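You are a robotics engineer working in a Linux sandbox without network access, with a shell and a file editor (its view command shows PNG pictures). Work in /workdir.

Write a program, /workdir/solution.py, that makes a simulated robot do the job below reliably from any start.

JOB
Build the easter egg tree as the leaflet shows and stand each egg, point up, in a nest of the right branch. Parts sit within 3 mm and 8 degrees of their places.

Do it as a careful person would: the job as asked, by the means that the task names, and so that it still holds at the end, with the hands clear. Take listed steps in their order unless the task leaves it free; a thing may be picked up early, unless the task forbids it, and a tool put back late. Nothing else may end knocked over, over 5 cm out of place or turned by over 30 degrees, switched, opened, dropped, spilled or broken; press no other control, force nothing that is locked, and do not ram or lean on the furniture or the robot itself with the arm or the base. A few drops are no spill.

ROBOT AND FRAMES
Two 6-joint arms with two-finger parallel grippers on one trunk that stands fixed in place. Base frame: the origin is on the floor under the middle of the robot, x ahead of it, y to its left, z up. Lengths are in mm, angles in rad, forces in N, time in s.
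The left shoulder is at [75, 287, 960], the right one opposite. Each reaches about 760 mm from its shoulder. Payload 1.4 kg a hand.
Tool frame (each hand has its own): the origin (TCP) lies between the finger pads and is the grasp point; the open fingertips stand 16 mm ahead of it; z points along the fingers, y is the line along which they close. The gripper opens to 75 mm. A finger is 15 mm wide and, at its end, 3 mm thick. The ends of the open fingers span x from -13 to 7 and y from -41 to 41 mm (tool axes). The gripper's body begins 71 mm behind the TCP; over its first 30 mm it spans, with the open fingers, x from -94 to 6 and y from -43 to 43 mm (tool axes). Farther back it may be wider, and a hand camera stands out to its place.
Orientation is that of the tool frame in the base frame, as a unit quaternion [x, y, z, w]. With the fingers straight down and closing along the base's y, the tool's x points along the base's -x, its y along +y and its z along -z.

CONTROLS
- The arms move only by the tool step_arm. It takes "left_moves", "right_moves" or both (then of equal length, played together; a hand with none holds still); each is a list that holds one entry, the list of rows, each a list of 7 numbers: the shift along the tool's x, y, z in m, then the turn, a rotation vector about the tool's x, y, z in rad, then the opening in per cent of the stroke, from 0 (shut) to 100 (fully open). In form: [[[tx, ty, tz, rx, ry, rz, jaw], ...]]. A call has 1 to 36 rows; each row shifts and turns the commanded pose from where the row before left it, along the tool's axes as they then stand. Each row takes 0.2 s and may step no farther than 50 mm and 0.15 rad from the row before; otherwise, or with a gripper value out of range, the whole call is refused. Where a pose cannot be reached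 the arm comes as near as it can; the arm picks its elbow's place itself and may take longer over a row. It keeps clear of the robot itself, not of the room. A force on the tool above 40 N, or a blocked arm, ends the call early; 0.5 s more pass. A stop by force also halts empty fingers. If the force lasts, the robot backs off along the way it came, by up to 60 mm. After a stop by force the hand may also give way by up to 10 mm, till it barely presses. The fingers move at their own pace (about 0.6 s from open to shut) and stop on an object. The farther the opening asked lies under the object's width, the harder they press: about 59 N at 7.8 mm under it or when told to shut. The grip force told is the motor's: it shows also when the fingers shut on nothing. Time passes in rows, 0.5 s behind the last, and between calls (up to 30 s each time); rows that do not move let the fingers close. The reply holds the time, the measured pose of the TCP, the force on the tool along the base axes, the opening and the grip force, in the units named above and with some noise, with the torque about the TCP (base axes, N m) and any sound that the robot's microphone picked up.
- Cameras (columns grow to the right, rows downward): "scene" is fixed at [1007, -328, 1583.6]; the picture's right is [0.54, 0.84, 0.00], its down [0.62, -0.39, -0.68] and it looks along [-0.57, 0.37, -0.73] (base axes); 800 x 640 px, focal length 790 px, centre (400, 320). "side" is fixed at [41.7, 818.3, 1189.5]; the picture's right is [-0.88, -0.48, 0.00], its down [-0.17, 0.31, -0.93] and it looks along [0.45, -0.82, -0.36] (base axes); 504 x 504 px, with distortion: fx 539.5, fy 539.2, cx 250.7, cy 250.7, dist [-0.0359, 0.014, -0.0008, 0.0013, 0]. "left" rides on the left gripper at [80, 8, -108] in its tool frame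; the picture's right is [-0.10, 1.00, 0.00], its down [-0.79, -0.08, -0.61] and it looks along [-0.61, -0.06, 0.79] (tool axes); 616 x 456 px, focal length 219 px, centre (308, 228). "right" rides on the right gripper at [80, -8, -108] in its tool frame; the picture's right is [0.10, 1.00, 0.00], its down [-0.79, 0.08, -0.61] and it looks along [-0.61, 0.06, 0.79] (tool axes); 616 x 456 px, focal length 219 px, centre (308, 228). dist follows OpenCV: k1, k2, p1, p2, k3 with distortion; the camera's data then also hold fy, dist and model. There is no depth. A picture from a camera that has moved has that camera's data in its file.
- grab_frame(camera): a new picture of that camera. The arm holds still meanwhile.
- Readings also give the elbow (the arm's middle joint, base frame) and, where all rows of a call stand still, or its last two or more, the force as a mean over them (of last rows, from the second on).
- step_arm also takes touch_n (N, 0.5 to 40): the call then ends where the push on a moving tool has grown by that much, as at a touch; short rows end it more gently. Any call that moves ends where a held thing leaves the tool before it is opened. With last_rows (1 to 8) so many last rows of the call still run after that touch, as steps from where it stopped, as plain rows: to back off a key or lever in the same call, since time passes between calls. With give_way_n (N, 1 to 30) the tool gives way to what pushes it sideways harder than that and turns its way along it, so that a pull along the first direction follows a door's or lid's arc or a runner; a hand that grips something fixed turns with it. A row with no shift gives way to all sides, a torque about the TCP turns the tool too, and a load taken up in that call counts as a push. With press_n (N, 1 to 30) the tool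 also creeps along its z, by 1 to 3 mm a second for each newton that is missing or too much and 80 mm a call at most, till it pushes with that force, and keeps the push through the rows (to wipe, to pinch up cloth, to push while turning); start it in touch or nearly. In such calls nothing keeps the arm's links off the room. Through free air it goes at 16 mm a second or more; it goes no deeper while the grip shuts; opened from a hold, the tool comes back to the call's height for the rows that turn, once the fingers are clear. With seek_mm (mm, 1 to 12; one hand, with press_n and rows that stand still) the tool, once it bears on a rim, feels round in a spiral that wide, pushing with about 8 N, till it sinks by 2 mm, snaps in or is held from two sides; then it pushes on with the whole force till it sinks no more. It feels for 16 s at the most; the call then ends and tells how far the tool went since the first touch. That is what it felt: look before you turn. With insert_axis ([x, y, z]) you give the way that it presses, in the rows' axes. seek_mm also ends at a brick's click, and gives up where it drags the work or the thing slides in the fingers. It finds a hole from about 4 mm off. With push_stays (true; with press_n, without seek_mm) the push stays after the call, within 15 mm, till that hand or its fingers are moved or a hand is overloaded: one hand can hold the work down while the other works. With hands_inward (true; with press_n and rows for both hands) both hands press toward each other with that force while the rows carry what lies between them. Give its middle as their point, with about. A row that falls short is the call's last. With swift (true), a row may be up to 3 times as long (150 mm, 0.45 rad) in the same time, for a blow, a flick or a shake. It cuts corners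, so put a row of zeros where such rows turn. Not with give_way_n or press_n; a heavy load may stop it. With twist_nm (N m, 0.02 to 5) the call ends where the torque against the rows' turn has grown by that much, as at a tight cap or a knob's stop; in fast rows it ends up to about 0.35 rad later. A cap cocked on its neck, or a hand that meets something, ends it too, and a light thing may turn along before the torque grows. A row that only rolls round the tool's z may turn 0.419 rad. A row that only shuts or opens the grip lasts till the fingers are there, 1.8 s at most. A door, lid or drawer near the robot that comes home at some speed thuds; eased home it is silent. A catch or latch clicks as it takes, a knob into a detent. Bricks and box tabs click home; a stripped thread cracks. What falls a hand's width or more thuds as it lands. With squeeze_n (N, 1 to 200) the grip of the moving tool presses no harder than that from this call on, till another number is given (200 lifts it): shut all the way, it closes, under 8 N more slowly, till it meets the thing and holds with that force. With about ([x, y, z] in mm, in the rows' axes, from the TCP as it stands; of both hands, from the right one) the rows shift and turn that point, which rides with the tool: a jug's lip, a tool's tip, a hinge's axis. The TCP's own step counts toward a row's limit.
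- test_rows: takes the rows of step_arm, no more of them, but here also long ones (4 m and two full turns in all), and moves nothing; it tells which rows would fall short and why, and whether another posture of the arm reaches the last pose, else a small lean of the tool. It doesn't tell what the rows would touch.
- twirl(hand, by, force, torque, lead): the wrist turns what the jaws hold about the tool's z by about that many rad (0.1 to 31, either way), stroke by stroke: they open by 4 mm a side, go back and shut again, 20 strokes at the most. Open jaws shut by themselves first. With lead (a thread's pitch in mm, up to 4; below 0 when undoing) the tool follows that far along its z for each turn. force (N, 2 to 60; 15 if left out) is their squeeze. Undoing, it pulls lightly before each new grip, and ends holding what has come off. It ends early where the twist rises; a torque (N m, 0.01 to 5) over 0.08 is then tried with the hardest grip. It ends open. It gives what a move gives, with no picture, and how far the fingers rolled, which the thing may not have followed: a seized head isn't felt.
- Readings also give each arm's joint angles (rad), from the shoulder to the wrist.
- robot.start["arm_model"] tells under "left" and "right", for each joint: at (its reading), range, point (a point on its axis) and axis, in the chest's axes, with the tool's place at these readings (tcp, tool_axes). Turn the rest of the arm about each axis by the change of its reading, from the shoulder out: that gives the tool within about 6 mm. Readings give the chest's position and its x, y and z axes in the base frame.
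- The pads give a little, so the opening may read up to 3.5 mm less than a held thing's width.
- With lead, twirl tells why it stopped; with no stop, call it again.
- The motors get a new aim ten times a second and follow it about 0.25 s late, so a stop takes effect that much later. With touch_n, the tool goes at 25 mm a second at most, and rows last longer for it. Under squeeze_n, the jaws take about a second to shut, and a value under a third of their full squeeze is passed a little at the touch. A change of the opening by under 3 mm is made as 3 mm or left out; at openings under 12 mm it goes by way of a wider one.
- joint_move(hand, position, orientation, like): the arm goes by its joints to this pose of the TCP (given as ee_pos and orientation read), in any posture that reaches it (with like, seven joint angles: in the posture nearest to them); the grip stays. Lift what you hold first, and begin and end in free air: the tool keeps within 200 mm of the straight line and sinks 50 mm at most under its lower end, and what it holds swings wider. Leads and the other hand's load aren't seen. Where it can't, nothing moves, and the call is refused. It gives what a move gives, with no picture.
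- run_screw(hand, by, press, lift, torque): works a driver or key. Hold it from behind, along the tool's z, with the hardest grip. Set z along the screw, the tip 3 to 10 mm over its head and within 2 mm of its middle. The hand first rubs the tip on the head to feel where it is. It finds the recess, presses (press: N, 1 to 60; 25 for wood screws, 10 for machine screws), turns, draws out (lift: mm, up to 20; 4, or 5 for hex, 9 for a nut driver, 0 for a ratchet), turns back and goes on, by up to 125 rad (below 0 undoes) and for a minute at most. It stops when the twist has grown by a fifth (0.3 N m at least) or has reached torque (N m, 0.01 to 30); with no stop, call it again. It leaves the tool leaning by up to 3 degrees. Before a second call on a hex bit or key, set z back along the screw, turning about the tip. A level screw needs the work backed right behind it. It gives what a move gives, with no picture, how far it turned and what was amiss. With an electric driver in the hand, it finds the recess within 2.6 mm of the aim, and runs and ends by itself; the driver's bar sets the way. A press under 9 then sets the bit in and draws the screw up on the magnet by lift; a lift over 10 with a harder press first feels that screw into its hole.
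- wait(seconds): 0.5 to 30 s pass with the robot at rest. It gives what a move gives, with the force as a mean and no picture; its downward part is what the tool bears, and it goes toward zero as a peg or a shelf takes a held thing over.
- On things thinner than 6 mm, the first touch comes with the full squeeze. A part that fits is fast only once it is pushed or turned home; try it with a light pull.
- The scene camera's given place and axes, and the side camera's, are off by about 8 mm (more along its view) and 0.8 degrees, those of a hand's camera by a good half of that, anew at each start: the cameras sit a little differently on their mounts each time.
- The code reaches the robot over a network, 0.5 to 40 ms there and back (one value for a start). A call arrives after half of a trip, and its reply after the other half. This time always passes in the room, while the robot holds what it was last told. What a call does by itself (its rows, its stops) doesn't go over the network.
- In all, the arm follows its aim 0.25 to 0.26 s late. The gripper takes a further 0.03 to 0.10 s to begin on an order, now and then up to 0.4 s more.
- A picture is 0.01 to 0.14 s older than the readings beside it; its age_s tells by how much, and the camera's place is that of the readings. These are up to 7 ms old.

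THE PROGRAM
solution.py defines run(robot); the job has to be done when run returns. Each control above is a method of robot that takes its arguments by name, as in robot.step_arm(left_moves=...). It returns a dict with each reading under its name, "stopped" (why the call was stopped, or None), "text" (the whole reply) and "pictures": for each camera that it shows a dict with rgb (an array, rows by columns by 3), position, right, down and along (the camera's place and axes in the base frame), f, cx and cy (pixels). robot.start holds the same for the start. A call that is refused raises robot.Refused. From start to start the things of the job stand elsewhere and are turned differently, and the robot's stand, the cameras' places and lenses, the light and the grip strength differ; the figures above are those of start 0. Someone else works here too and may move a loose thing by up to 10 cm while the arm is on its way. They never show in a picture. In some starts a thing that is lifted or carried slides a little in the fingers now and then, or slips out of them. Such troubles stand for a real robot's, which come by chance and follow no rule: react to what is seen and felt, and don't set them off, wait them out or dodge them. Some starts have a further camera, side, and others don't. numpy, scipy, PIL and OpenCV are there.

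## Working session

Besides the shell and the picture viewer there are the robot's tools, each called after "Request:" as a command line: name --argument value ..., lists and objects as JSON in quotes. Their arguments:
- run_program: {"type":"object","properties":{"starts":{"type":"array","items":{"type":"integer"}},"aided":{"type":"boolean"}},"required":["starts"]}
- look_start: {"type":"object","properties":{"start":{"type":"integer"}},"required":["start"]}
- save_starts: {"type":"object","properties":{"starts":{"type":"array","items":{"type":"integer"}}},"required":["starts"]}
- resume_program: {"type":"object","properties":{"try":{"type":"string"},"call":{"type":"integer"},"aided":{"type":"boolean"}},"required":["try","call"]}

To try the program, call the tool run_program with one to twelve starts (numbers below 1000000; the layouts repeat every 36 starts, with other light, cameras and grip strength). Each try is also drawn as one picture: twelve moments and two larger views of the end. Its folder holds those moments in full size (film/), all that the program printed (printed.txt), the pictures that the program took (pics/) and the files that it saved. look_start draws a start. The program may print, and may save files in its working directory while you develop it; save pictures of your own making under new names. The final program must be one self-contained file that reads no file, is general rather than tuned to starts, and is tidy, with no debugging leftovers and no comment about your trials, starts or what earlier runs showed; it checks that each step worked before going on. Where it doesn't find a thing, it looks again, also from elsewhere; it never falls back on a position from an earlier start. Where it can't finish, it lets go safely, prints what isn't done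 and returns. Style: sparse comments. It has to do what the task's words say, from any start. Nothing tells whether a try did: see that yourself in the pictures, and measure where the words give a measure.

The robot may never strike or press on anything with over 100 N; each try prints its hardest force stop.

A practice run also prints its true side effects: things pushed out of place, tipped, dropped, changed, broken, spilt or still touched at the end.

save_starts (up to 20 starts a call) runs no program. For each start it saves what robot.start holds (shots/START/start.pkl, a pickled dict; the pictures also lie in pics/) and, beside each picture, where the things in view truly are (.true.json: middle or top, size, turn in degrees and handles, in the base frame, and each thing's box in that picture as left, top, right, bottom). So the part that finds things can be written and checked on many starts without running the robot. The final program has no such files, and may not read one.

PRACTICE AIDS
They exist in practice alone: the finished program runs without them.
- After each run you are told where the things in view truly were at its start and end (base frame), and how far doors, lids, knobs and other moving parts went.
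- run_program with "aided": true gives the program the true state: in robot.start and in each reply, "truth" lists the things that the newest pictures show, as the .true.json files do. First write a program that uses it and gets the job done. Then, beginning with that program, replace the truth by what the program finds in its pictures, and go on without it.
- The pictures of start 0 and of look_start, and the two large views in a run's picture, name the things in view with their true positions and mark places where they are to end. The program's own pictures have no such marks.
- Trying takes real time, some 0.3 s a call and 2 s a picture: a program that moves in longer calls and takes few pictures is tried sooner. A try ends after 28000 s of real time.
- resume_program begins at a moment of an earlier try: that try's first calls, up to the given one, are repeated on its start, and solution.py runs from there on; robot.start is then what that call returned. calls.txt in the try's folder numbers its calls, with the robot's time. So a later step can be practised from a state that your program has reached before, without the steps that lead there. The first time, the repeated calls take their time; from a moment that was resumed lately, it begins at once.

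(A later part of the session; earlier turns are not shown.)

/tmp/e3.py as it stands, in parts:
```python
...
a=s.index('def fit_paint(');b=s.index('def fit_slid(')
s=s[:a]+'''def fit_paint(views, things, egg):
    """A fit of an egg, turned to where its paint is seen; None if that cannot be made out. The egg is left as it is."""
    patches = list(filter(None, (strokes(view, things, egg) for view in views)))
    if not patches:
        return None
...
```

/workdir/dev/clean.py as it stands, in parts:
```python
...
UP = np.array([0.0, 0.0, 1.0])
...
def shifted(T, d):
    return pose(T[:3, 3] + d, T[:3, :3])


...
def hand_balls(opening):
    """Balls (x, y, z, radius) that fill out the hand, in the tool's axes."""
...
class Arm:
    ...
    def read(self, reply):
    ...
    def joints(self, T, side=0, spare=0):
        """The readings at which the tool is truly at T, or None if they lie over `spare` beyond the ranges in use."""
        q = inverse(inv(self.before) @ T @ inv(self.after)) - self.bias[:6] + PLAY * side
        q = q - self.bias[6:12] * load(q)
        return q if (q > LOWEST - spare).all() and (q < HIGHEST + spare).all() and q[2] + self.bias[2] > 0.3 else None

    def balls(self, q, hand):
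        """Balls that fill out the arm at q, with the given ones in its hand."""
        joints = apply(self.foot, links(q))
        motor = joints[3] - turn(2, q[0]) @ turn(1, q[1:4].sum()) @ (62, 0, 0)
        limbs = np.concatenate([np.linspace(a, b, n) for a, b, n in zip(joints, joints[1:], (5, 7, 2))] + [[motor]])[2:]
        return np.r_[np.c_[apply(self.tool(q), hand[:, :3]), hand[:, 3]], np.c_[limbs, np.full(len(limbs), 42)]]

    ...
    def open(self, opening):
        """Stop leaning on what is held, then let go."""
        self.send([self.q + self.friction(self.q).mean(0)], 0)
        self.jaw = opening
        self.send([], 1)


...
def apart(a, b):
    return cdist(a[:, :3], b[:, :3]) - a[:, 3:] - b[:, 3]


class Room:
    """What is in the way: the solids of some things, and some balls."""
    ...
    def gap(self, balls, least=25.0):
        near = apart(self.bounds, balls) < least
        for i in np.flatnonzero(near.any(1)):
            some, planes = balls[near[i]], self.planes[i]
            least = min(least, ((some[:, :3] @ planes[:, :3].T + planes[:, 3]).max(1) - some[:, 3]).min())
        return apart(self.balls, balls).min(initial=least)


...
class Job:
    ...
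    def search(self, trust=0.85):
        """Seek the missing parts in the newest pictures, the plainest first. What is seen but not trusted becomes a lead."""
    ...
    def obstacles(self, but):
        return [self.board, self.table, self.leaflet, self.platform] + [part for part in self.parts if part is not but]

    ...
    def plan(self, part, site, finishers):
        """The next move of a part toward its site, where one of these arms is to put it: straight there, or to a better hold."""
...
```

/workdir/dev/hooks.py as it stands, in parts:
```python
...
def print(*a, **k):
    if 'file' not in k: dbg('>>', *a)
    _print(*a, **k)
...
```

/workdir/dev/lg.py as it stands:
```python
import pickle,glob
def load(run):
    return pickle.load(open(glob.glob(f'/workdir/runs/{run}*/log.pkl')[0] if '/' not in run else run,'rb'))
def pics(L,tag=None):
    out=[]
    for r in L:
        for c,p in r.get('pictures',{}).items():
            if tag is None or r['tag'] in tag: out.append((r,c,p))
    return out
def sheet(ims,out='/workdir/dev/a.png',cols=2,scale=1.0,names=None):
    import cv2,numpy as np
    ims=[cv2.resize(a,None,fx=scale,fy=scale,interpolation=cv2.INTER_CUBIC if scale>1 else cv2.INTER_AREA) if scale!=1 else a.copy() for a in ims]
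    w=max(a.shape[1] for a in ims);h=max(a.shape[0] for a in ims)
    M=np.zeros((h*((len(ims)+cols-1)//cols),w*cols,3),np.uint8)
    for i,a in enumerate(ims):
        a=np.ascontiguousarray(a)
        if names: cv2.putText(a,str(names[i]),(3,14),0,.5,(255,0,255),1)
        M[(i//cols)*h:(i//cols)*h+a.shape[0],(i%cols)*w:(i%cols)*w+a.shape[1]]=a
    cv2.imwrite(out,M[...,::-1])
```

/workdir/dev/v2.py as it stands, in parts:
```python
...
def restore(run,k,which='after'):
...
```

```bash
cd /workdir; export OMP_NUM_THREADS=1; python3 dev/x1.py 018 | cut -c1-220; grep -n "PUT\|FORGET\|>>\|REPLY\|plan\|INSPECT\|SQUARED\|RELIEVE\|SHED\|STUDY" runs/018_start221/log.txt | sed -n 14,70p | cut -c1-190
```

```text
tart219 trunk 32s n1; long 43s n1; trunk 52s n1; middl 46s n1; trunk 27s n1; short 46s n1; bird 51s n1
tart221 trunk 35s n1; long 45s n1; trunk 43s n1; middl 55s n1; trunk 47s n1; short 43s n1; bird 64s n1
tart226 trunk 28s n1; long 41s n1; FAIL 300s n10; trunk 39s n1; middl 57s n1; trunk 43s n1; short 42s n1; bird 31s n1
        FAIL 300s n10 (-0.4 0.0 0.5 y-4 t1) (-0.5 -0.5 0.7 y-4 t1) (-0.4 -0.8 0.6 y0 t1) (0.2 -0.7 0.9 y-13 t1)
tart229 trunk 39s n1; long 46s n1; trunk 119s n6; middl 46s n1; trunk 48s n1; short 49s n1; bird 45s n1
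        trunk 119s n6 (-0.2 -0.8 -0.5 y0 t1) (-0.2 -1.0 -0.1 y0 t0) (-0.3 -0.8 -0.0 y4 t1) (0.4 -0.6 -0.0 y0 t1)
tart230 trunk 34s n1; long 45s n1; trunk 41s n1; middl 56s n1; trunk 54s n1; short 40s n1; bird 39s n1
tart234 trunk 54s n1; long 47s n1; trunk 47s n1; middl 42s n1; trunk 40s n1; short 36s n1; bird 27s n1
tart236 trunk 29s n1; long 43s n1; trunk 32s n1; middl 35s n1; trunk 47s n1; short 45s n1; bird 34s n1
tart238 trunk 46s n1; long 58s n2; trunk 34s n1; middl 42s n1; trunk 82s n3; short 50s n1; bird 56s n1
        long 58s n2 (-0.3 -2.9 0.4 y0 t1) (-0.8 -2.4 0.2 y0 t0)
        trunk 82s n3 (0.4 0.8 0.2 y-4 t2) (-0.3 0.5 0.1 y-5 t1) (-0.2 1.1 -0.6 y0 t1)
tart240 trunk 34s n1; long 45s n1; trunk 65s n1; middl 57s n1; trunk 59s n2; short 44s n1; bird 42s n1
        trunk 59s n2 (-0.2 -0.4 0.3 y3 t0) (0.3 -0.7 0.4 y3 t0)
tart242 trunk 50s n2; long 50s n1; trunk 41s n1; middl 45s n1; trunk 37s n1; short 49s n1; bird 46s n1
        trunk 50s n2 (-1.1 1.1 -0.0 y-2 t2) (-0.8 1.0 0.9 y-2 t2)
tart245 trunk 84s n4; long 34s n1; trunk 38s n1; middl 50s n1; trunk 51s n1; short 50s n1; bird 57s n1
        trunk 84s n4 (0.2 2.2 1.3 y1 t0) (0.0 0.1 1.9 y1 t0) (0.2 -0.6 2.7 y5 t1) (0.2 0.1 1.8 y-2 t0)
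tart248 trunk 44s n2; long 43s n1; trunk 34s n1; middl 37s n1; trunk 30s n1; short 38s n1; bird 33s n1
        trunk 44s n2 (0.1 0.4 0.3 y0 t1) (0.2 0.0 1.4 y0 t1)
295:[239 392s] FORGET bird [ 397.1 -310.7  752. ] lean 0.0 hd 0.5
299:[241 397s] plan 0.1s bird [ 396.5 -309.8  752. ] lean 0.0 hd 0.8 cost 1.7 right to trunk piece [493.3  10.4 916. ] tilt -40 rough 0
363:[291 472s] PUT bird on trunk piece [ 0.8 -0.7 -0.1] lean 1.3 hd -1.2 holds True | tree leans [0.1 0.  0.  0.1 0.1 0.1]
364:[291 472s] plan 4.4s red egg [ 495.2 -165.1  752. ] lean 0.0 hd -9.1 cost 5.9 right to board [ 400.1 -156.7  752. ] tilt -20 rough 0
389:[306 505s] PUT red egg on board [-0.4 -2.4  0. ] lean 0.1 hd -0.8 holds True | tree leans [0.1 0.2 0.2 0.2 0.2 0.2 0.2]
390:[306 505s] plan 0.4s red egg [ 399.8 -159.2  752. ] lean 0.1 hd -0.1 cost 2.2 left to long branch [490.9 120.  817.9] tilt -40 rough 0
432:[339 571s] PUT red egg on long branch [ 0.5 -1.5  0.8] lean 0.1 hd -105.6 holds True | tree leans [0.3 0.6 0.3 1.  0.7 1.  1. ]
433:[339 571s] plan 0.7s red egg [ 575.  -164.3  752. ] lean 0.0 hd 2.3 cost 3.0 right to long branch [ 498.1 -100.4  818.9] tilt 20 rough 0
514:[407 692s] >> the red egg does not go down into the nest
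568:[458 775s] >> the red egg does not go down into the nest
571:[459 775s] SHED
574:[462 785s] FORGET red egg [ 424.5 -157.8  775.3] lean 87.6 hd 80.6
578:[465 791s] FORGET blue egg [ 496.1 -240.9  752. ] lean 0.0 hd 8.4
588:[469 799s] STUDY red egg [ 417.7 -163.3  778.9] lean 104.9 hd 173.9
589:[469 799s] plan 0.7s red egg [ 417.7 -163.3  778.9] lean 104.9 hd 173.9 cost 3.7 right to long branch [505.7 -98.1 818.3] tilt 55 rough 0
595:[472 809s] REPLY step_arm stopped in row 4 (right hand): the force on the tool passed its limit at 40 N (the readings are from after the stop); the commanded pose is now the measured one
596:[474 811s] >> the right arm stopped: stopped in row 4 (right hand): the force on the tool passed its limit at 40 N (the readings are from after the stop); the commanded pose is now the m
602:[476 818s] STUDY red egg [ 418.  -162.2  778.8] lean 105.0 hd 174.0
603:[476 818s] plan 0.6s red egg [ 418.  -162.2  778.8] lean 105.0 hd 174.0 cost 3.7 right to long branch [506.1 -98.3 817. ] tilt 55 rough 0
661:[528 912s] >> the red egg does not go down into the nest
710:[574 982s] >> the red egg does not go down into the nest
713:[575 982s] SHED
716:[578 992s] FORGET red egg [ 424.5 -158.5  770. ] lean 75.0 hd -164.4
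718:[579 994s] RELIEVE left
725:[585 1001s] plan 0.8s red egg [ 398.5 -164.5  752. ] lean 0.0 hd 3.7 cost 1.6 right to long branch [505.  -97.3 819. ] tilt 20 rough 0
731:[587 1009s] >> the red egg is turned otherwise than it seemed
738:[591 1024s] STUDY red egg [ 380.2 -160.4  779. ] lean 104.5 hd -7.8
739:[591 1024s] plan 22.5s red egg [ 380.2 -160.4  779. ] lean 104.5 hd -7.8 cost 22.8 right to board [ 372.1 -120.3  779. ] tilt -60 rough 0
745:[595 1064s] >> the red egg is turned otherwise than it seemed
752:[599 1079s] STUDY red egg [ 427.1 -162.4  767. ] lean 75.3 hd -175.1
753:[599 1079s] plan 0.5s red egg [ 427.1 -162.4  767. ] lean 75.3 hd -175.1 cost 2.2 right to long branch [504.1 -98.1 819.3] tilt 35 rough 0
793:[630 1130s] PUT red egg on long branch [-0.1  0.3  0. ] lean 0.5 hd 0.0 holds True | tree leans [0.4 0.6 1.7 0.2 0.9 0.2 0.9 0.7]
794:[630 1130s] plan 12.6s blue egg [ 489.2 -247.   752. ] lean 0.0 hd 2.4 cost 10.6 right to board [ 400.3 -211.3  752. ] tilt 0 rough 0
827:[649 1172s] PUT blue egg on board [1.9 0.3 0. ] lean 0.0 hd -0.9 holds True | tree leans [0.1 0.1 0.1 0.1 0.1 0.1 0.1 0.2 0.1]
828:[649 1172s] plan 1.7s blue egg [ 402.4 -211.4  752. ] lean 0.0 hd -0.1 cost 7.3 left to middle branch [579.4  19.8 863.6] tilt -55 rough 0
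856:[672 1222s] PUT blue egg on middle branch [ 0.8 -1.   0.6] lean 0.1 hd 135.9 holds True | tree leans [0.4 0.8 0.4 1.3 1.1 0.8 0.7 0.6 0.8]
857:[672 1222s] plan 0.9s blue egg [ 575.5 -239.3  752. ] lean 0.0 hd -2.0 cost 0.9 right to middle branch [410.4   1.5 864.8] tilt -20 rough 0
891:[701 1271s] RELIEVE left
899:[707 1274s] PUT blue egg on middle branch [-0.3 -0.5 -0.1] lean 1.0 hd 0.1 holds True | tree leans [0.8 0.8 1.  0.7 0.8 0.7 1.4 0.6 0.7 0.7]
900:[707 1274s] plan 0.5s yellow egg [ 497.  -315.3  752.1] lean 0.0 hd 4.0 cost 2.8 right to short branch [489.5  66.8 909.2] tilt -50 rough 0
946:[744 1350s] PUT yellow egg on short branch [ 0.4 -0.  -0.6] lean 8.6 hd 0.4 holds True | tree leans [0.4 0.2 0.9 0.6 2.2 7.9 7.6 0.4 0.3 0.5 0.5]
947:[744 1350s] plan 0.7s yellow egg [ 577.1 -314.8  752.1] lean 0.0 hd -0.6 cost 0.9 right to short branch [498.9 -43.1 919.1] tilt -30 rough 0
989:[776 1407s] PUT yellow egg on short branch [ 0.2  0.8 -0.4] lean 0.6 hd 0.1 holds True | tree leans [0.8 0.5 1.4 0.4 1.1 0.3 1.  0.6 0.5 0.5 0.4 0.3]
1006:[780 1419s] INSPECT [2.2 4.3 5.1 5.4 3.9 5.1 4.7] tp [ 0.3 -0.   0.6] lean 0.1 hd 92.0; lb [-0.2  0.2 -0.3] lean 0.1 hd 1.5; tp [-0.1 -0.  -0.2] lean 0.1 hd 3.5; mb [ 0.2 -0.1 -0.6] lea
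1025:[799 1452s] SQUARED middle branch from 5.4 to [ 2.3  4.4  5.   1.1 -0.7  0.4 -0. ]
1040:[803 1462s] INSPECT [ 2.3  4.3  5.   1.1 -0.5  0.7  0.3] tp [ 0.1 -0.   0.3] lean 0.1 hd 92.1; lb [-0.2  0.3 -0.1] lean 0.1 hd 1.5; tp [-0.2  0.1 -0.1] lean 0.1 hd 3.4; mb [ 0.3 -0.1 -0
```

View /workdir/runs/018_start221/film.png

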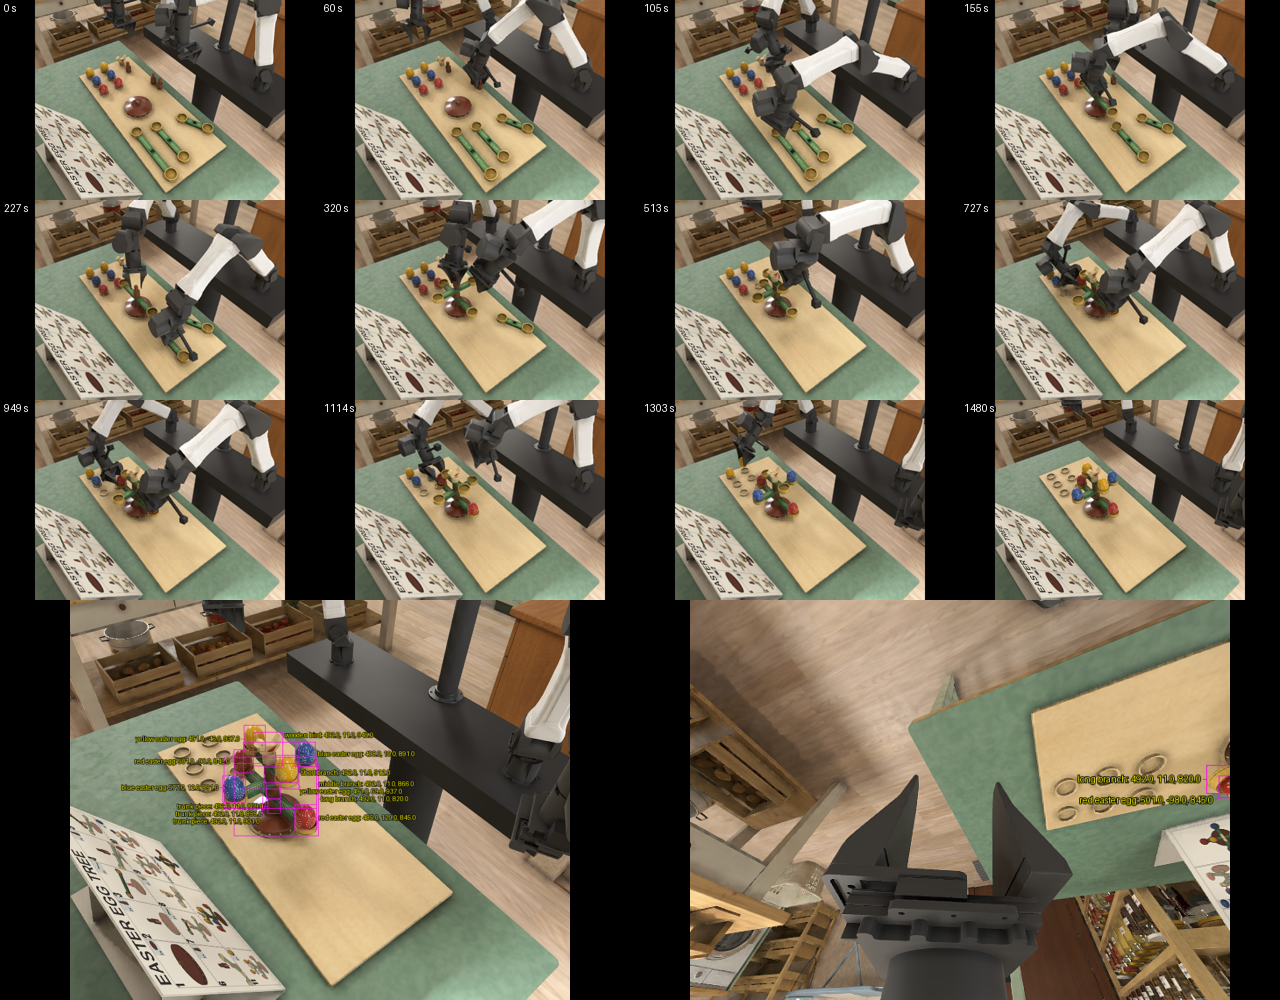

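```bash
cd /workdir; export OMP_NUM_THREADS=1; sed -n 420,515p runs/018_start221/log.txt | cut -c1-200; cat dev/w5.py | head -20
```

```text
[328 554s]   paint red egg z 14.1 share 0.88 slant 0 lean 0
[329 559s]   hit l err [ 0.1  2.3 -2.1]
[330 561s]   hit l err [ 0.4  0.  -0.8]
[331 562s]   hit l err [ 1.1  0.5 -0.1]
[333 562s] look#101 l 0.3mm 0.1deg m0.62 r 0.8mm 0.2deg m0.57 held [-0.   0.   0.3] [-0.  -0.2 -0.1] re:77/83 0.8s
[333 562s]   paint red egg z 11.9 share 0.86 slant 1 lean 0
[334 567s]   hit l err [ 0.1 -0.   1.3]
[336 567s] look#102 l 0.1mm 0.0deg m0.65 r 0.5mm 0.1deg m0.61 held [-0.1  0.2  0.1] [-0.2 -0.1 -0. ] re:79/81 0.7s
[336 567s]   paint red egg z 12.7 share 0.86 slant 0 lean 1
[337 571s]   hit l err [ 0.4 -0.1  0.4]
[339 571s] look#103 l 0.2mm 0.0deg m0.60 r 0.4mm 0.0deg m0.60 held [-0.1  0.1  0.1] [-0.1  0.1 -0. ] re:75/91 0.8s
[339 571s]   paint red egg z 11.9 share 0.88 slant 0 lean 1
[339 571s] PUT red egg on long branch [ 0.5 -1.5  0.8] lean 0.1 hd -105.6 holds True | tree leans [0.3 0.6 0.3 1.  0.7 1.  1. ]
[339 571s] plan 0.7s red egg [ 575.  -164.3  752. ] lean 0.0 hd 2.3 cost 3.0 right to long branch [ 498.1 -100.4  818.9] tilt 20 rough 0
[341 585s] travel 1.9s right err [ 2.  -1.5 10.6]
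[342 585s] look#104 r 2.5mm 0.3deg m0.70  0.3s
[342 585s]   paint red egg z 9.4 share 0.88 slant 2 lean 2
[342 585s]   lying red egg share 0.89 [ 575.3 -163.3  752. ] lean 0.0 hd -0.1
[342 585s] search 0.0s missing [] 
[343 588s]   line r err [-0.7 -3.4  0.6] F [ 4.2  0.  -0.6]
[344 588s] look#105 r 0.2mm 0.1deg m0.73  0.3s
[344 588s] search 0.0s missing [] 
[345 591s]   hit r err [ 2.6 -0.5  6.3]
[346 591s] look#106 r 0.6mm 0.1deg m0.71  0.3s
[346 591s] search 0.0s missing [] 
[347 594s]   hit r err [ 2.4 -0.9  3.5]
[348 594s] look#107 r 0.4mm 0.1deg m0.71 be:36/58 0.2s
[348 594s] search 0.0s missing [] 
[349 596s]   hit r err [ 0.6 -1.1  2.5]
[350 596s] look#108 r 0.4mm 0.1deg m0.77  0.3s
[350 596s] search 0.0s missing [] 
[351 598s]   hit r err [-0.2 -2.5 -0.8]
[352 601s]   grip r (20,) 40.8 16.4
[353 601s] look#109 r 0.5mm 0.1deg m0.74 held [-0.  -0.4  0. ] [-0.3  0.  -0. ]  0.3s
[354 603s]   line r err [-1.  -0.3 -0.2] F [-5.9  0.1 -0.4]
[355 606s] travel 0.2s right err [-4.9 -4.3 -4.5]
[357 606s]   tipping long branch [-0.  -0.1 -0. ]
[357 606s] look#110 r 0.5mm 0.1deg m0.74 l 2.7mm 0.6deg m0.58 held [-0.1 -0.5  0.2] [ 0.3 -0.3  0.3] lb:141/37 re:75/75 2.2s
[357 606s]   slid red egg share 0.72 by 0.0
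[357 606s]   paint red egg z 10.0 share 0.85 slant 44 lean 44
[357 606s] search 0.0s missing [] 
[358 613s] travel 0.3s right err [-5.3  0.2 -8.7]
[360 613s] look#111 r 2.0mm 0.3deg m0.81 l 0.1mm 0.0deg m0.67 held [-0.2 -0.6  0.9] [-0.1  0.8 -0.4] re:95/65 0.9s
[360 613s]   slid red egg share 0.72 by 0.0
[360 613s]   paint red egg z 9.0 share 0.92 slant 1 lean 3
[360 613s] search 0.0s missing [] 
[361 617s]   line r err [-3.8  0.3 -5.9] F [-1.8  0.4  0. ]
[363 617s] look#112 r 2.5mm 0.4deg m0.82 l 0.1mm 0.0deg m0.63 held [ 0.  -0.5  0.3] [-0.3 -0.2  0. ] re:57/54 re:94/71 0.9s
[363 617s]   slid red egg share 0.78 by 0.0
[363 617s]   paint red egg z 8.8 share 0.88 slant 1 lean 2
[364 621s]   hit r err [ 0.6 -2.   1.4]
[365 623s]   hit r err [ 1.3 -0.8 -0.1]
[366 625s]   hit r err [-0.3  2.1 -0.4]
[367 627s]   hit r err [-1.9 -0.7  2.4]
[368 629s]   hit r err [-0.5 -0.8  2.1]
[369 631s]   hit r err [ 0.  -1.9  2.1]
[371 631s] look#113 r 0.7mm 0.1deg m0.82 l 0.2mm 0.0deg m0.63 held [ 0.1 -0.7  0.3] [-0.7 -0.1 -0.4] re:95/88 0.9s
[371 631s]   paint red egg z 8.7 share 0.92 slant 1 lean 2
[372 635s]   hit r err [ 0.9 -2.1  4.2]
[373 637s]   hit r err [-1.2 -0.3  3. ]
[374 639s]   hit r err [0.2 0.5 2.7]
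[376 639s] look#114 r 0.2mm 0.0deg m0.81 l 0.2mm 0.1deg m0.61 held [ 0.  -0.3  0.2] [-0.5  0.  -0.4] re:95/89 1.2s
[376 639s]   paint red egg z 8.8 share 0.89 slant 1 lean 1
[377 643s]   hit r err [-0.4 -0.4  2.8]
[378 645s]   hit r err [-1.2 -1.2  3. ]
[379 647s]   hit r err [ 0.3 -1.   2.9]
[381 647s] look#115 r 0.3mm 0.0deg m0.80 l 0.3mm 0.0deg m0.63 held [ 0.  -0.4  0. ] [-0.4 -0.1 -0.1] re:95/88 1.1s
[381 647s]   paint red egg z 8.9 share 0.85 slant 0 lean 1
[382 651s]   hit r err [-0.5 -0.9  3.1]
[383 653s]   hit r err [-0.1 -1.   3.4]
[384 655s]   hit r err [ 0.1 -0.6  3.5]
[386 655s] look#116 r 0.2mm 0.1deg m0.79 l 0.4mm 0.1deg m0.61 held [ 0.  -0.2  0.1] [-0.3  0.  -0.1] re:96/86 1.0s
[386 655s]   paint red egg z 8.8 share 0.86 slant 0 lean 0
[387 660s]   hit r err [ 0.6 -1.   3.9]
[388 662s]   hit r err [ 0.3 -1.4  3.9]
[389 663s]   hit r err [-1.5 -1.2  3.4]
[391 663s] look#117 r 0.3mm 0.0deg m0.81 l 0.7mm 0.2deg m0.63 held [-0.1 -0.2  0. ] [-0.2  0.1 -0.1] re:95/88 1.1s
[391 663s]   paint red egg z 8.8 share 0.88 slant 0 lean 1
[392 668s]   hit r err [-0.1 -1.4  3.8]
[393 670s]   hit r err [ 1.2 -1.1  3.9]
[394 672s]   hit r err [ 0.8 -1.5  3.6]
[396 672s] look#118 r 0.2mm 0.1deg m0.78 l 0.4mm 0.1deg m0.64 held [-0.  -0.1 -0. ] [-0.2 -0.  -0. ] re:95/85 1.3s
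[396 672s]   paint red egg z 8.8 share 0.86 slant 1 lean 1
[397 676s]   hit r err [-0.5 -1.9  3.9]
[398 678s]   hit r err [ 1.8 -1.7  4.2]
[399 680s]   hit r err [ 0.  -1.8  3.6]
[401 680s] look#119 r 0.3mm 0.2deg m0.81 l 1.0mm 0.3deg m0.62 held [ 0.  -0.1  0. ] [-0.1  0.  -0.1] re:95/88 1.0s
[401 680s]   paint red egg z 8.7 share 0.86 slant 1 lean 1
[402 684s]   hit r err [ 0.1 -1.9  4. ]
[403 686s]   hit r err [ 1.2 -1.6  3.6]
[404 688s]   hit r err [ 0.6 -1.8  3.4]
[406 688s] look#120 r 0.2mm 0.1deg m0.79 l 0.4mm 0.2deg m0.66 held [-0.  -0.1 -0. ] [-0.2 -0.  -0. ] re:96/90 1.3s
[406 688s]   paint red egg z 8.8 share 0.88 slant 0 lean 1
[407 692s]   line r err [ 2.3 -1.3 -4.7] F [-2.   0.5  0.1]
[407 692s] >> the red egg does not go down into the nest
[408 692s] look#121 r 0.2mm 0.1deg m0.75 held [-0.3  0.  -0.1] [-0.1  0.5 -0.1] re:95/94 bi:30/40 0.6s
# RUN a b kind...: est vs truth (bbox centres) for kinds
exec(open('/workdir/dev/u1.py').read().split("if __name__")[0])
import glob
run=sys.argv[1] if '_' in sys.argv[1] else sorted(glob.glob('/workdir/runs/*_start'+sys.argv[1]))[-1].split('/')[-1]
SN,TR=load(run)
for k in range(*map(int,sys.argv[2].split(':'))):
    st=SN[k]['after'];W=worlds(st);B=st['bodies'];tr=(TR.get(st['pic']) or [])+((TR.get(st['pic']-1) or []) if len(SN[k]['arms'])==2 else [])
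    f=[i for i,b in enumerate(B) if b[0]=='foot'][0];tf=true_of(tr,'foot',W[f][:3,3]);off=(np.array(tf['centre'])-apply(W[f],UP*18)) if tf else np.zeros(3)*np.nan
    o=[]
    for i,b in enumerate(B):
        if any(b[0].startswith(x) for x in sys.argv[3:]):
            c=bbc(b[0],W[i]);t=true_of(tr,b[0],c+np.nan_to_num(off))
            if t: o.append('%s%s est%s l%.0f h%.0f true%s l%s y%s'%(b[0][:3],'*' if b[3] is not None and b[3]>=len(B)-2 else '',c+off,lean(W[i])/DEG,heading(W[i])/DEG,np.array(t['centre']).astype(int),int(t['tilt']),int(t['yaw'])))
    print(k,' | '.join(o))
```

```bash
cd /workdir; export OMP_NUM_THREADS=1; python3 dev/w5.py 221 108:116 red long | cut -c1-260; cat dev/sh.py; python3 dev/sh.py 221 red 70 109 110 111 114
```

```text
108 red est[485.  120.1 848.1] l0 h-12 true[488 120 846] l1 y-133 | lon est[490.1   9.9 823.7] l0 h93 true[490  10 820] l0 y-88 | red est[ 572.8 -163.4  782.5] l0 h-0 true[ 570 -165  779] l0 y-90
109 red est[485.2 119.9 848.3] l0 h-12 true[488 120 846] l1 y-133 | lon est[490.2   9.7 823.8] l0 h93 true[490  10 820] l0 y-88 | red est[ 572.3 -163.6  782.5] l0 h-0 true[ 570 -165  780] l1 y-90
110 red est[488.6 120.  849.1] l1 h-14 true[490 120 847] l0 y-133 | lon est[489.9   9.9 823.6] l1 h91 true[491  10 820] l0 y-91 | red* est[ 492.  -106.7  870. ] l1 h3 true[ 491 -104  866] l47 y-88
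111 red est[489.2 119.3 848.9] l0 h-15 true[490 120 847] l0 y-133 | lon est[489.9   9.6 823.9] l0 h90 true[491  10 820] l0 y-91 | red* est[488.3 -99.8 863.8] l3 h6 true[487 -99 859] l4 y-84
112 red est[490.9 119.9 848.7] l0 h-16 true[490 120 847] l0 y-133 | lon est[490.2  10.  824.2] l0 h90 true[491  10 820] l0 y-91 | red* est[ 488.  -102.4  855.1] l1 h5 true[ 487 -102  850] l3 y-86
113 red est[488.9 119.8 850.1] l1 h-15 true[490 120 847] l1 y-133 | lon est[489.8  10.  824.4] l1 h91 true[490  11 821] l1 y-90 | red* est[ 489.5 -102.6  850.1] l1 h4 true[ 488 -101  845] l2 y-86
114 red est[488.4 120.  850.1] l1 h-14 true[490 119 847] l1 y-133 | lon est[490.3  10.1 824.3] l1 h92 true[491  11 821] l1 y-89 | red* est[491.4 -99.7 850.5] l0 h5 true[490 -98 845] l1 y-85
115 red est[488.2 120.  850.3] l1 h-13 true[490 119 847] l1 y-133 | lon est[490.9  10.1 824.2] l1 h92 true[491  11 821] l1 y-88 | red* est[ 493.4 -100.9  850.1] l1 h6 true[492 -99 844] l1 y-84
# python3 dev/sh.py RUN WHAT HALF k k k...   overlays round the held part / a kind / whole (-)
exec(open('/workdir/dev/v2.py').read())
run,what,half=sys.argv[1],sys.argv[2],int(sys.argv[3]);ims=[]
if '_' not in run: run=sorted(glob.glob(f'/workdir/runs/*_start{run}'))[-1].split('/')[-1]
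for k in map(int,sys.argv[4:]):
    job,arms=restore(run,k);h=job.holder()
    if what=='-': c=None
    elif what=='held': c=middle(h.held) if h else arms[0].hand.T[:3,3]
    elif what=='top': c=middle(job.tree[-1])+UP*20
    elif what=='tool': c=arms[0].hand.T[:3,3]
    else: c=np.array(what.split(','),float)
    for v in views_of(job,arms):
        a=overlay(v,job.things,c,half,int(os.environ.get('S',400)),draw=not os.environ.get('RAW'));cv2.putText(a,str(k),(4,16),0,.6,(255,255,255),2);ims.append(a)
n=int(os.environ.get('N',4))
while len(ims)%n and len(ims)>n: ims.append(ims[0]*0)
cv2.imwrite('/workdir/dev/a.png',np.vstack([np.hstack(ims[i:i+n]) for i in range(0,len(ims),n)])[...,::-1])Traceback (most recent call last):
  File "/workdir/dev/sh.py", line 11, in <module>
    else: c=np.array(what.split(','),float)
            ~~~~~~~~^^^^^^^^^^^^^^^^^^^^^^^
ValueError: could not convert string to float: 'red'
```

View /workdir/dev/a.png

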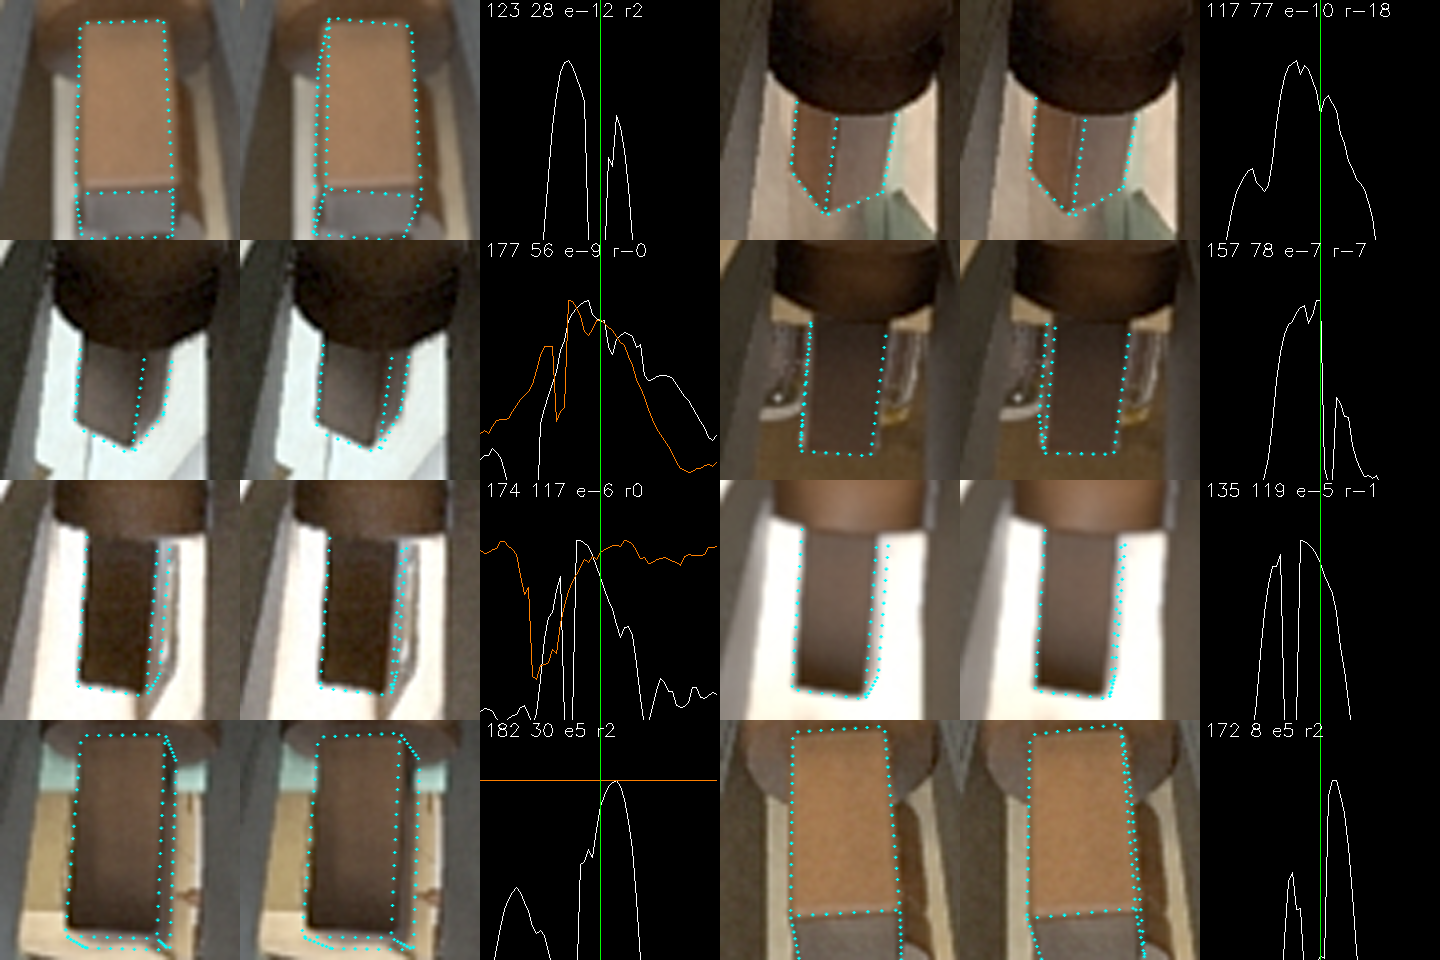

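```bash
cd /workdir; export OMP_NUM_THREADS=1; sed -n 568,612p runs/018_start221/log.txt | cut -c1-200;  grep -n "travel\|line r" runs/018_start221/log.txt | grep "right\| r " | cut -c1-70 | awk '{printf "%s; ", $0} END {print ""}' | sed 's/\[[0-9]* [0-9]*s\]//g; s/travel [0-9.]*s right err/T/g; s/  *line r err/L/g' | cut -c1-2500
```

```text
[458 775s] >> the red egg does not go down into the nest
[459 775s] look#132 r 0.6mm 0.1deg m0.80 held [0.1 0.1 0. ] [ 0.  -0.1 -0.2] re:95/96 0.5s
[459 775s]   paint red egg z 8.8 share 0.97 slant 1 lean 1
[459 775s] SHED
[460 784s] travel 0.5s right err [ 0.9  0.8 -0.8]
[462 785s]   open r (75.0,) 74.8
[462 785s] FORGET red egg [ 424.5 -157.8  775.3] lean 87.6 hd 80.6
[463 787s]   line r err [1.8 2.5 3.1] F [-0.8 -1.5  0.3]
[464 791s] watch 0.5s right True eye-target [-118.9  -19.8  202.5]
[465 791s] look#133 r 0.9mm 0.6deg m0.54 be:38/34 0.4s
[465 791s] FORGET blue egg [ 496.1 -240.9  752. ] lean 0.0 hd 8.4
[465 791s] search 1.5s missing ['blue egg'] re [ -58.3 -172.    27. ] lean 103.7 hd 171.6
[466 795s] watch 0.5s right True eye-target [-118.9  -22.5  202.1]
[467 795s] look#134 r 2.3mm 0.5deg m0.71  0.3s
[467 795s] search 0.7s missing [] be [  12.7 -256.3   -0. ] lean 0.0 hd 1.4
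[468 799s] watch 0.6s right True eye-target [ -42.3 -141.7  151.4]
[469 799s] look#135 r 2.7mm 0.5deg m0.61 be:30/57 0.4s
[469 799s]   paint red egg z 9.3 share 0.89 slant 4 lean 104
[469 799s]   lying red egg share 0.86 [ 417.7 -163.3  778.9] lean 104.9 hd 173.9
[469 799s] search 0.0s missing [] 
[469 799s] STUDY red egg [ 417.7 -163.3  778.9] lean 104.9 hd 173.9
[469 799s] plan 0.7s red egg [ 417.7 -163.3  778.9] lean 104.9 hd 173.9 cost 3.7 right to long branch [505.7 -98.1 818.3] tilt 55 rough 0
[470 806s] travel 0.3s right err [-1.4  0.5 -3.8]
[471 806s] look#136 r 1.1mm 0.3deg m0.55 re:17/18 0.5s
[471 806s]   paint red egg z 9.3 share 0.94 slant 2 lean 105
[471 806s]   lying red egg share 0.96 [ 418.1 -162.1  778.8] lean 104.9 hd 174.8
[471 806s] search 0.0s missing [] 
[472 809s] REPLY step_arm stopped in row 4 (right hand): the force on the tool passed its limit at 40 N (the readings are from after the stop); the commanded pose is now the measured one []
[474 811s] >> the right arm stopped: stopped in row 4 (right hand): the force on the tool passed its limit at 40 N (the readings are from after the stop); the commanded pose is now the measured one
[475 818s] watch 0.7s right True eye-target [ -28.8 -166.2   74.3]
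[476 818s] look#137 r 1.6mm 0.3deg m0.63  0.4s
[476 818s]   paint red egg z 11.1 share 0.87 slant 1 lean 105
[476 818s]   lying red egg share 0.91 [ 418.  -162.2  778.8] lean 105.0 hd 174.0
[476 818s] search 0.0s missing [] 
[476 818s] STUDY red egg [ 418.  -162.2  778.8] lean 105.0 hd 174.0
[476 818s] plan 0.6s red egg [ 418.  -162.2  778.8] lean 105.0 hd 174.0 cost 3.7 right to long branch [506.1 -98.3 817. ] tilt 55 rough 0
[477 828s] travel 0.3s right err [ 0.8  1.8 -3.3]
[478 828s] look#138 r 1.5mm 0.4deg m0.57 re:16/44 0.5s
[478 828s]   paint red egg z 9.4 share 0.93 slant 1 lean 105
[478 828s]   lying red egg share 0.94 [ 418.6 -161.5  778.8] lean 104.9 hd 175.6
[478 828s] search 0.0s missing [] 
[479 831s]   line r err [ 0.3  1.9 -1.1] F [-1.4  0.2  0. ]
[480 831s] look#139 r 0.4mm 0.1deg m0.50 re:17/29 0.5s
[480 831s] search 0.0s missing [] 
[481 835s]   grip r (20,) 41.1 16.8
110: T [-1.1 -0.  -1.6]; 115:L [ 2.1 -0.2  1.5] F [-0.3  1.1 -1.8]; 120:L [0.6 1.6 0.3] F [ 0.2  0.7 -0.4]; 122: T [-0.4  0.9  1.5]; 127:L [ 1.1  0.6 -2.5] F [-5.5 -3.7 -1.7]; 145:L [-0.2 -0.  -0. ] F [-0.2 -0.3  0.1]; 148:L [-0.5 -0.6 -0.8] F [ 0.5  1.2 -0.4]; 205: T [0.4 1.7 3.3]; 209:L [-0.5  0.9  0. ] F [ 0.1  0.4 -0.5]; 214:L [ 0.2 -0.2 -0.3] F [ 1.  -1.2 -0.9]; 216: T [-6.4  2.6 -0.7]; 221:L [-6.1  1.4 -8. ] F [-6.2 -4.  -2.7]; 239:L [-0.6 -0.7 -6.9] F [-2.3 -1.9 -2.4]; 244:L [0.7 2.6 2. ] F [1.6 2.7 0. ]; 246:L [-0.7  0.5  0.4] F [ 1.5  0.8 -0.1]; 249:L [ 0.2  0.6 -3.7] F [2.1 1.4 0.2]; 300: T [-1.6 -0.  -2.4]; 303:L [-1.9 -0.2 -1.9] F [-1.1  1.   0.2]; 308:L [ 3.8 -0.2  1.6] F [ 1.2 -0.3 -0.5]; 309: T [ 0.3  1.5 -0.2]; 313:L [ 1.3 -0.5 -1. ] F [-2.3 -1.9 -2. ]; 357:L [ 1.1 -1.5 -1.2] F [3.8 3.5 1.4]; 360:L [0.6 0.8 0.9] F [-3.7 -1.8 -1.3]; 365: T [ 0.5  2.4 -1.6]; 370:L [0.3 0.8 1.5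] F [ 1.5  0.6 -0.1]; 375:L [-1.8 -1.4 -3.9] F [ 1.5  0.8 -0.9]; 376: T [ 0.  -2.1 -2.8]; 380:L [ 0.7 -2.  -0. ] F [-1.6 -0.3  0. ]; 384:L [1.2 1.2 0.3] F [-1.  -0.5 -0.8]; 434: T [ 2.  -1.5 10.6]; 439:L [-0.7 -3.4  0.6] F [ 4.2  0.  -0.6]; 454:L [-1.  -0.3 -0.2] F [-5.9  0.1 -0.4]; 455: T [-4.9 -4.3 -4.5]; 461: T [-5.3  0.2 -8.7]; 466:L [-3.8  0.3 -5.9] F [-1.8  0.4  0. ]; 513:L [ 2.3 -1.3 -4.7] F [-2.   0.5  0.1]; 517: T [-2.4  0.5 -7.8]; 521:L [ 0.4  1.4 -5.5] F [ 3.   0.  -0.8]; 567:L [-1.5  0.6 -3.4] F [-6.3  2.3  0.5]; 572: T [ 0.9  0.8 -0.8]; 575:L [1.8 2.5 3.1] F [-0.8 -1.5  0.3]; 590: T [-1.4  0.5 -3.8]; 604: T [ 0.8  1.8 -3.3]; 609:L [ 0.3  1.9 -1.1] F [-1.4  0.2  0. ]; 614:L [3.6 1.6 2.6] F [-0.1  0.8 -0.4]; 615: T [-0.2 -0.7 -0.5]; 619:L [-0.1 -0.5 -1.5] F [-1.9  0.4 -0.9]; 660:L [-0.6  0.2 -5.9] F [ 3.4 -1.  -0.5]; 664: T [-3.2 -1.1 -8.8]; 668:L [-1.8 -2.3 -6.7] F [-1.6  0.6 -0.1]; 709:L [-0.4  0.2 -1.9] F [-2.6 -0.3 -0.3]; 714: T [ 1.8 -0.4 -1.9]; 717:L [-1.1  0.1 -1.5] F [-1.6 -1.4 -0.7]; 726: T [-0.6 -0.5 -4. ]; 740: T [ 3.3  2.9 -0.3]; 754: T [-2.2 -2.4 -2.1]; 759:L [-2.6 -2.8 -2.8] F [ 0.2  0.1 -0.4]; 770:L [-0.1 -0.2 -1.2] F [ 0.7  0.6 -0.7]; 771: T [-0.2 -0.8  1.5]; 776:L [-1.6  1.6 -3.5] F [-3.5 -0.1 -1. ]; 788:L [1.3 0.5 1.5] F [5.3 0.4 0.4]; 795: T [-0.2 -1.  -3.4]; 800:L [ 1.4  0.7 -0.4] F [ 1.8 -0.3  0.2]; 813:L [ 0.2  0.5 -2.5] F [ 0.  -1.1 -1.3]; 814: T [-0.7  1.8 -1.6]; 818:L [ 1.8 -1.1  1.1] F [-0.5 -0.6 -0.1]; 822:L [ 0.   0.2 -2.8] F [ 2.1  0.5 -0.7]; 858: T [-2.9 -1.4 -2.1]; 863:L [-0.3 -4.6  1.2] F [-5.8 -1.   0. ]; 868:L [-2.6 -0.2 -5.5]
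```

```bash
cd /workdir; export OMP_NUM_THREADS=1; grep -n "^47[1-4]\|^ *47[1-4]" runs/018_start221/calls.txt | cut -c1-900; ls runs/018_start221/ runs/018_start221/film; cat > /tmp/q.py <<'E'
exec(open('/workdir/dev/v2.py').read())
for k in (136,138):
    job,arms=restore('018_start221',k);a=arms[0];print(a.hand.T,a.q,a.opening)
    for dz in (0,-15,-32):
        q=a.joints(shifted(a.hand.T,UP*dz),0,.1);b=a.balls(q,hand_balls(round(a.opening)))
        print(dz,q,[(t.kind,round(Room([t]).gap(b))) for t in job.obstacles(None) if Room([t]).gap(b)<25],apart(a.mate.balls(a.mate.q,hand_balls(42)),b).min())
E
python3 /tmp/q.py; S=700 N=2 python3 dev/sh.py 221 - 70 136 138
```

```text
471:471 806.2 s grab_frame
472:472 809.3 s step_arm
473:473 810.0 s joint_move
474:474 811.0 s wait
runs/018_start221/:
calls.txt
film
film.png
log.txt
pics
printed.txt
snaps.pkl
solution.py
truth.pkl

runs/018_start221/film:
00_0s.png
01_60s.png
02_105s.png
03_155s.png
04_227s.png
05_320s.png
06_513s.png
07_727s.png
08_949s.png
09_1114s.png
10_1303s.png
11_1480s.png
[[  -0.64    0.04    0.77  385.45]
 [   0.22    0.97    0.13 -162.88]
 [  -0.74    0.25   -0.62  806.09]
 [   0.      0.      0.      1.  ]] [ 0.44  0.26  2.67 -0.62  0.22  0.55] 60.5
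0 [ 0.44  0.25  2.67 -0.62  0.22  0.55] [('red egg', 10)] 216.7730098533865
-15 [ 0.44  0.33  2.68 -0.71  0.22  0.55] [('board', 16), ('red egg', 8)] 219.50480788315403
-32 [ 0.44  0.43  2.68 -0.8   0.22  0.55] [('board', -1), ('fixture', 11), ('red egg', 7)] 223.73845458548382
[[  -0.63    0.03    0.78  387.86]
 [   0.22    0.97    0.14 -158.88]
 [  -0.75    0.25   -0.62  806.92]
 [   0.      0.      0.      1.  ]] [ 0.44  0.26  2.66 -0.63  0.21  0.55] 60.5
0 [ 0.44  0.26  2.66 -0.63  0.21  0.55] [('red egg', 6)] 212.74090389211423
-15 [ 0.44  0.34  2.67 -0.72  0.21  0.55] [('board', 17), ('red egg', 4)] 215.4388143888336
-32 [ 0.44  0.44  2.67 -0.81  0.22  0.55] [('board', 0), ('fixture', 12), ('red egg', 8)] 219.65550873107668
```

View /workdir/dev/a.png

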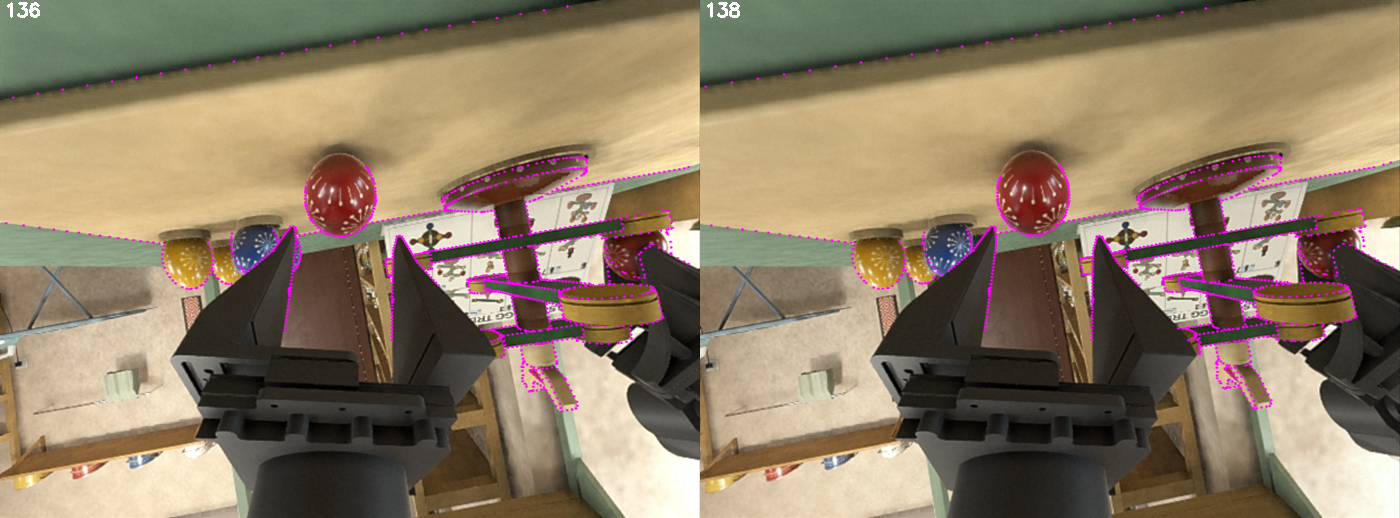

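```bash
cd /workdir; export OMP_NUM_THREADS=1; cat > dev/e1.py <<'E'
import re,glob,sys,numpy as np
Z=[];
for r in sorted(glob.glob('/workdir/runs/%s_*'%sys.argv[1])):
    L=open(r+'/log.txt').read().split('\n');plan=None;held=False
    for i,l in enumerate(L):
        if '] plan' in l: plan=l;held=False
        if 'grip ' in l: held=True
        if held and '] travel' in l and plan and 'egg' in plan and 'branch' in plan:
            held=False;e=np.array(re.search(r'err \[(.*?)\]',l)[1].split(),float);p=next((x for x in L[i:i+8] if 'paint' in x),'');m=re.search(r'lean (\d+)',p)
            lean=int(m[1]) if m else -1;Z.append([*e,lean]);
            if lean>8 or e[2]<-6: print(r[-12:],i,plan.split('s ',2)[-1][:9],plan.split('cost')[1],e,lean)
Z=np.array(Z);print(len(Z),np.percentile(Z[:,2],[1,5,25,50,75,95]))
E
python3 dev/e1.py '01[4-8]'; grep -c "does not go down" runs/01[4-8]_*/log.txt | grep -v ":0"; grep -h ">>" runs/01[6-8]_*/log.txt | sed 's/.*>> //' | cut -c1-60 | sort | uniq -c | sort -rn
```

```text
014_start112 574 red egg [  2.9 right to long branch [538.  -59.1 820. ] tilt -40 rough 0 [-6.7 -2.1 -8.6] -1
014_start117 754 red egg [  3.6 right to long branch [485.2   3.6 819.3] tilt -40 rough 0 [-3.2 -1.2 -7. ] -1
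014_start122 481 red egg [  2.6 left to long branch [540.1  72.6 817.3] tilt -40 rough 0 [-2.1  3.1 -6.5] -1
014_start122 509 red egg [  3.6 right to long branch [ 541.3 -146.7  819. ] tilt -30 rough 0 [-7.  -1.2 -8.6] -1
014_start126 520 blue egg   15.3 left to middle branch [625.9 118.2 863.4] tilt -75 rough 0 [ -1.1   3.6 -24.2] -1
014_start126 596 yellow eg  6.8 left to short branch [537.6 176.  909.2] tilt -55 rough 0 [-1.6  0.1 -6.9] -1
014_start135 974 blue egg   2.5 right to middle branch [316.7 159.4 867.3] tilt -40 rough 0 [-4.3  0.2 -7.3] -1
014_start135 1036 yellow eg  1.5 left to short branch [403.5 214.7 908.8] tilt -30 rough 0 [ -5.2   3.9 -13.4] -1
runs/014_start109/log.txt:4
runs/014_start110/log.txt:1
runs/014_start135/log.txt:1
runs/017_start186/log.txt:1
runs/018_start221/log.txt:4
     16 no hold takes the short branch to its place
     10 the bird is not to be found
      7 the long branch is not where it was
      7 no hold takes the long branch to its place
      4 the trunk piece does not go on to the peg
      4 the red egg does not go down into the nest
      2 the red egg is turned otherwise than it seemed
      2 the left arm cannot reach
      1 the trunk piece is not where it was
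      1 the trunk piece is in its place after all
      1 the right arm stopped: stopped in row 4 (right hand): the fo
      1 the right arm cannot reach
      1 the long branch is not in the fingers as it was
      1 the left arm stopped: stopped in row 8 (left hand): the held
      1 the blue egg does not go down into the nest
      1 the bird is not where it was
      1 no hold on the bird
      1 Not done: the short branch is not in its place. Not on the t
      1 Not done: the left arm cannot reach. Not on the tree: 
      1 Not done: the bird is not in its place. Not on the tree: redTraceback (most recent call last):
  File "/workdir/dev/e1.py", line 4, in <module>
    L=open(r+'/log.txt').read().split('\n');plan=None;held=False
      ~~~~^^^^^^^^^^^^^^
FileNotFoundError: [Errno 2] No such file or directory: '/workdir/runs/015_start0/log.txt'
```

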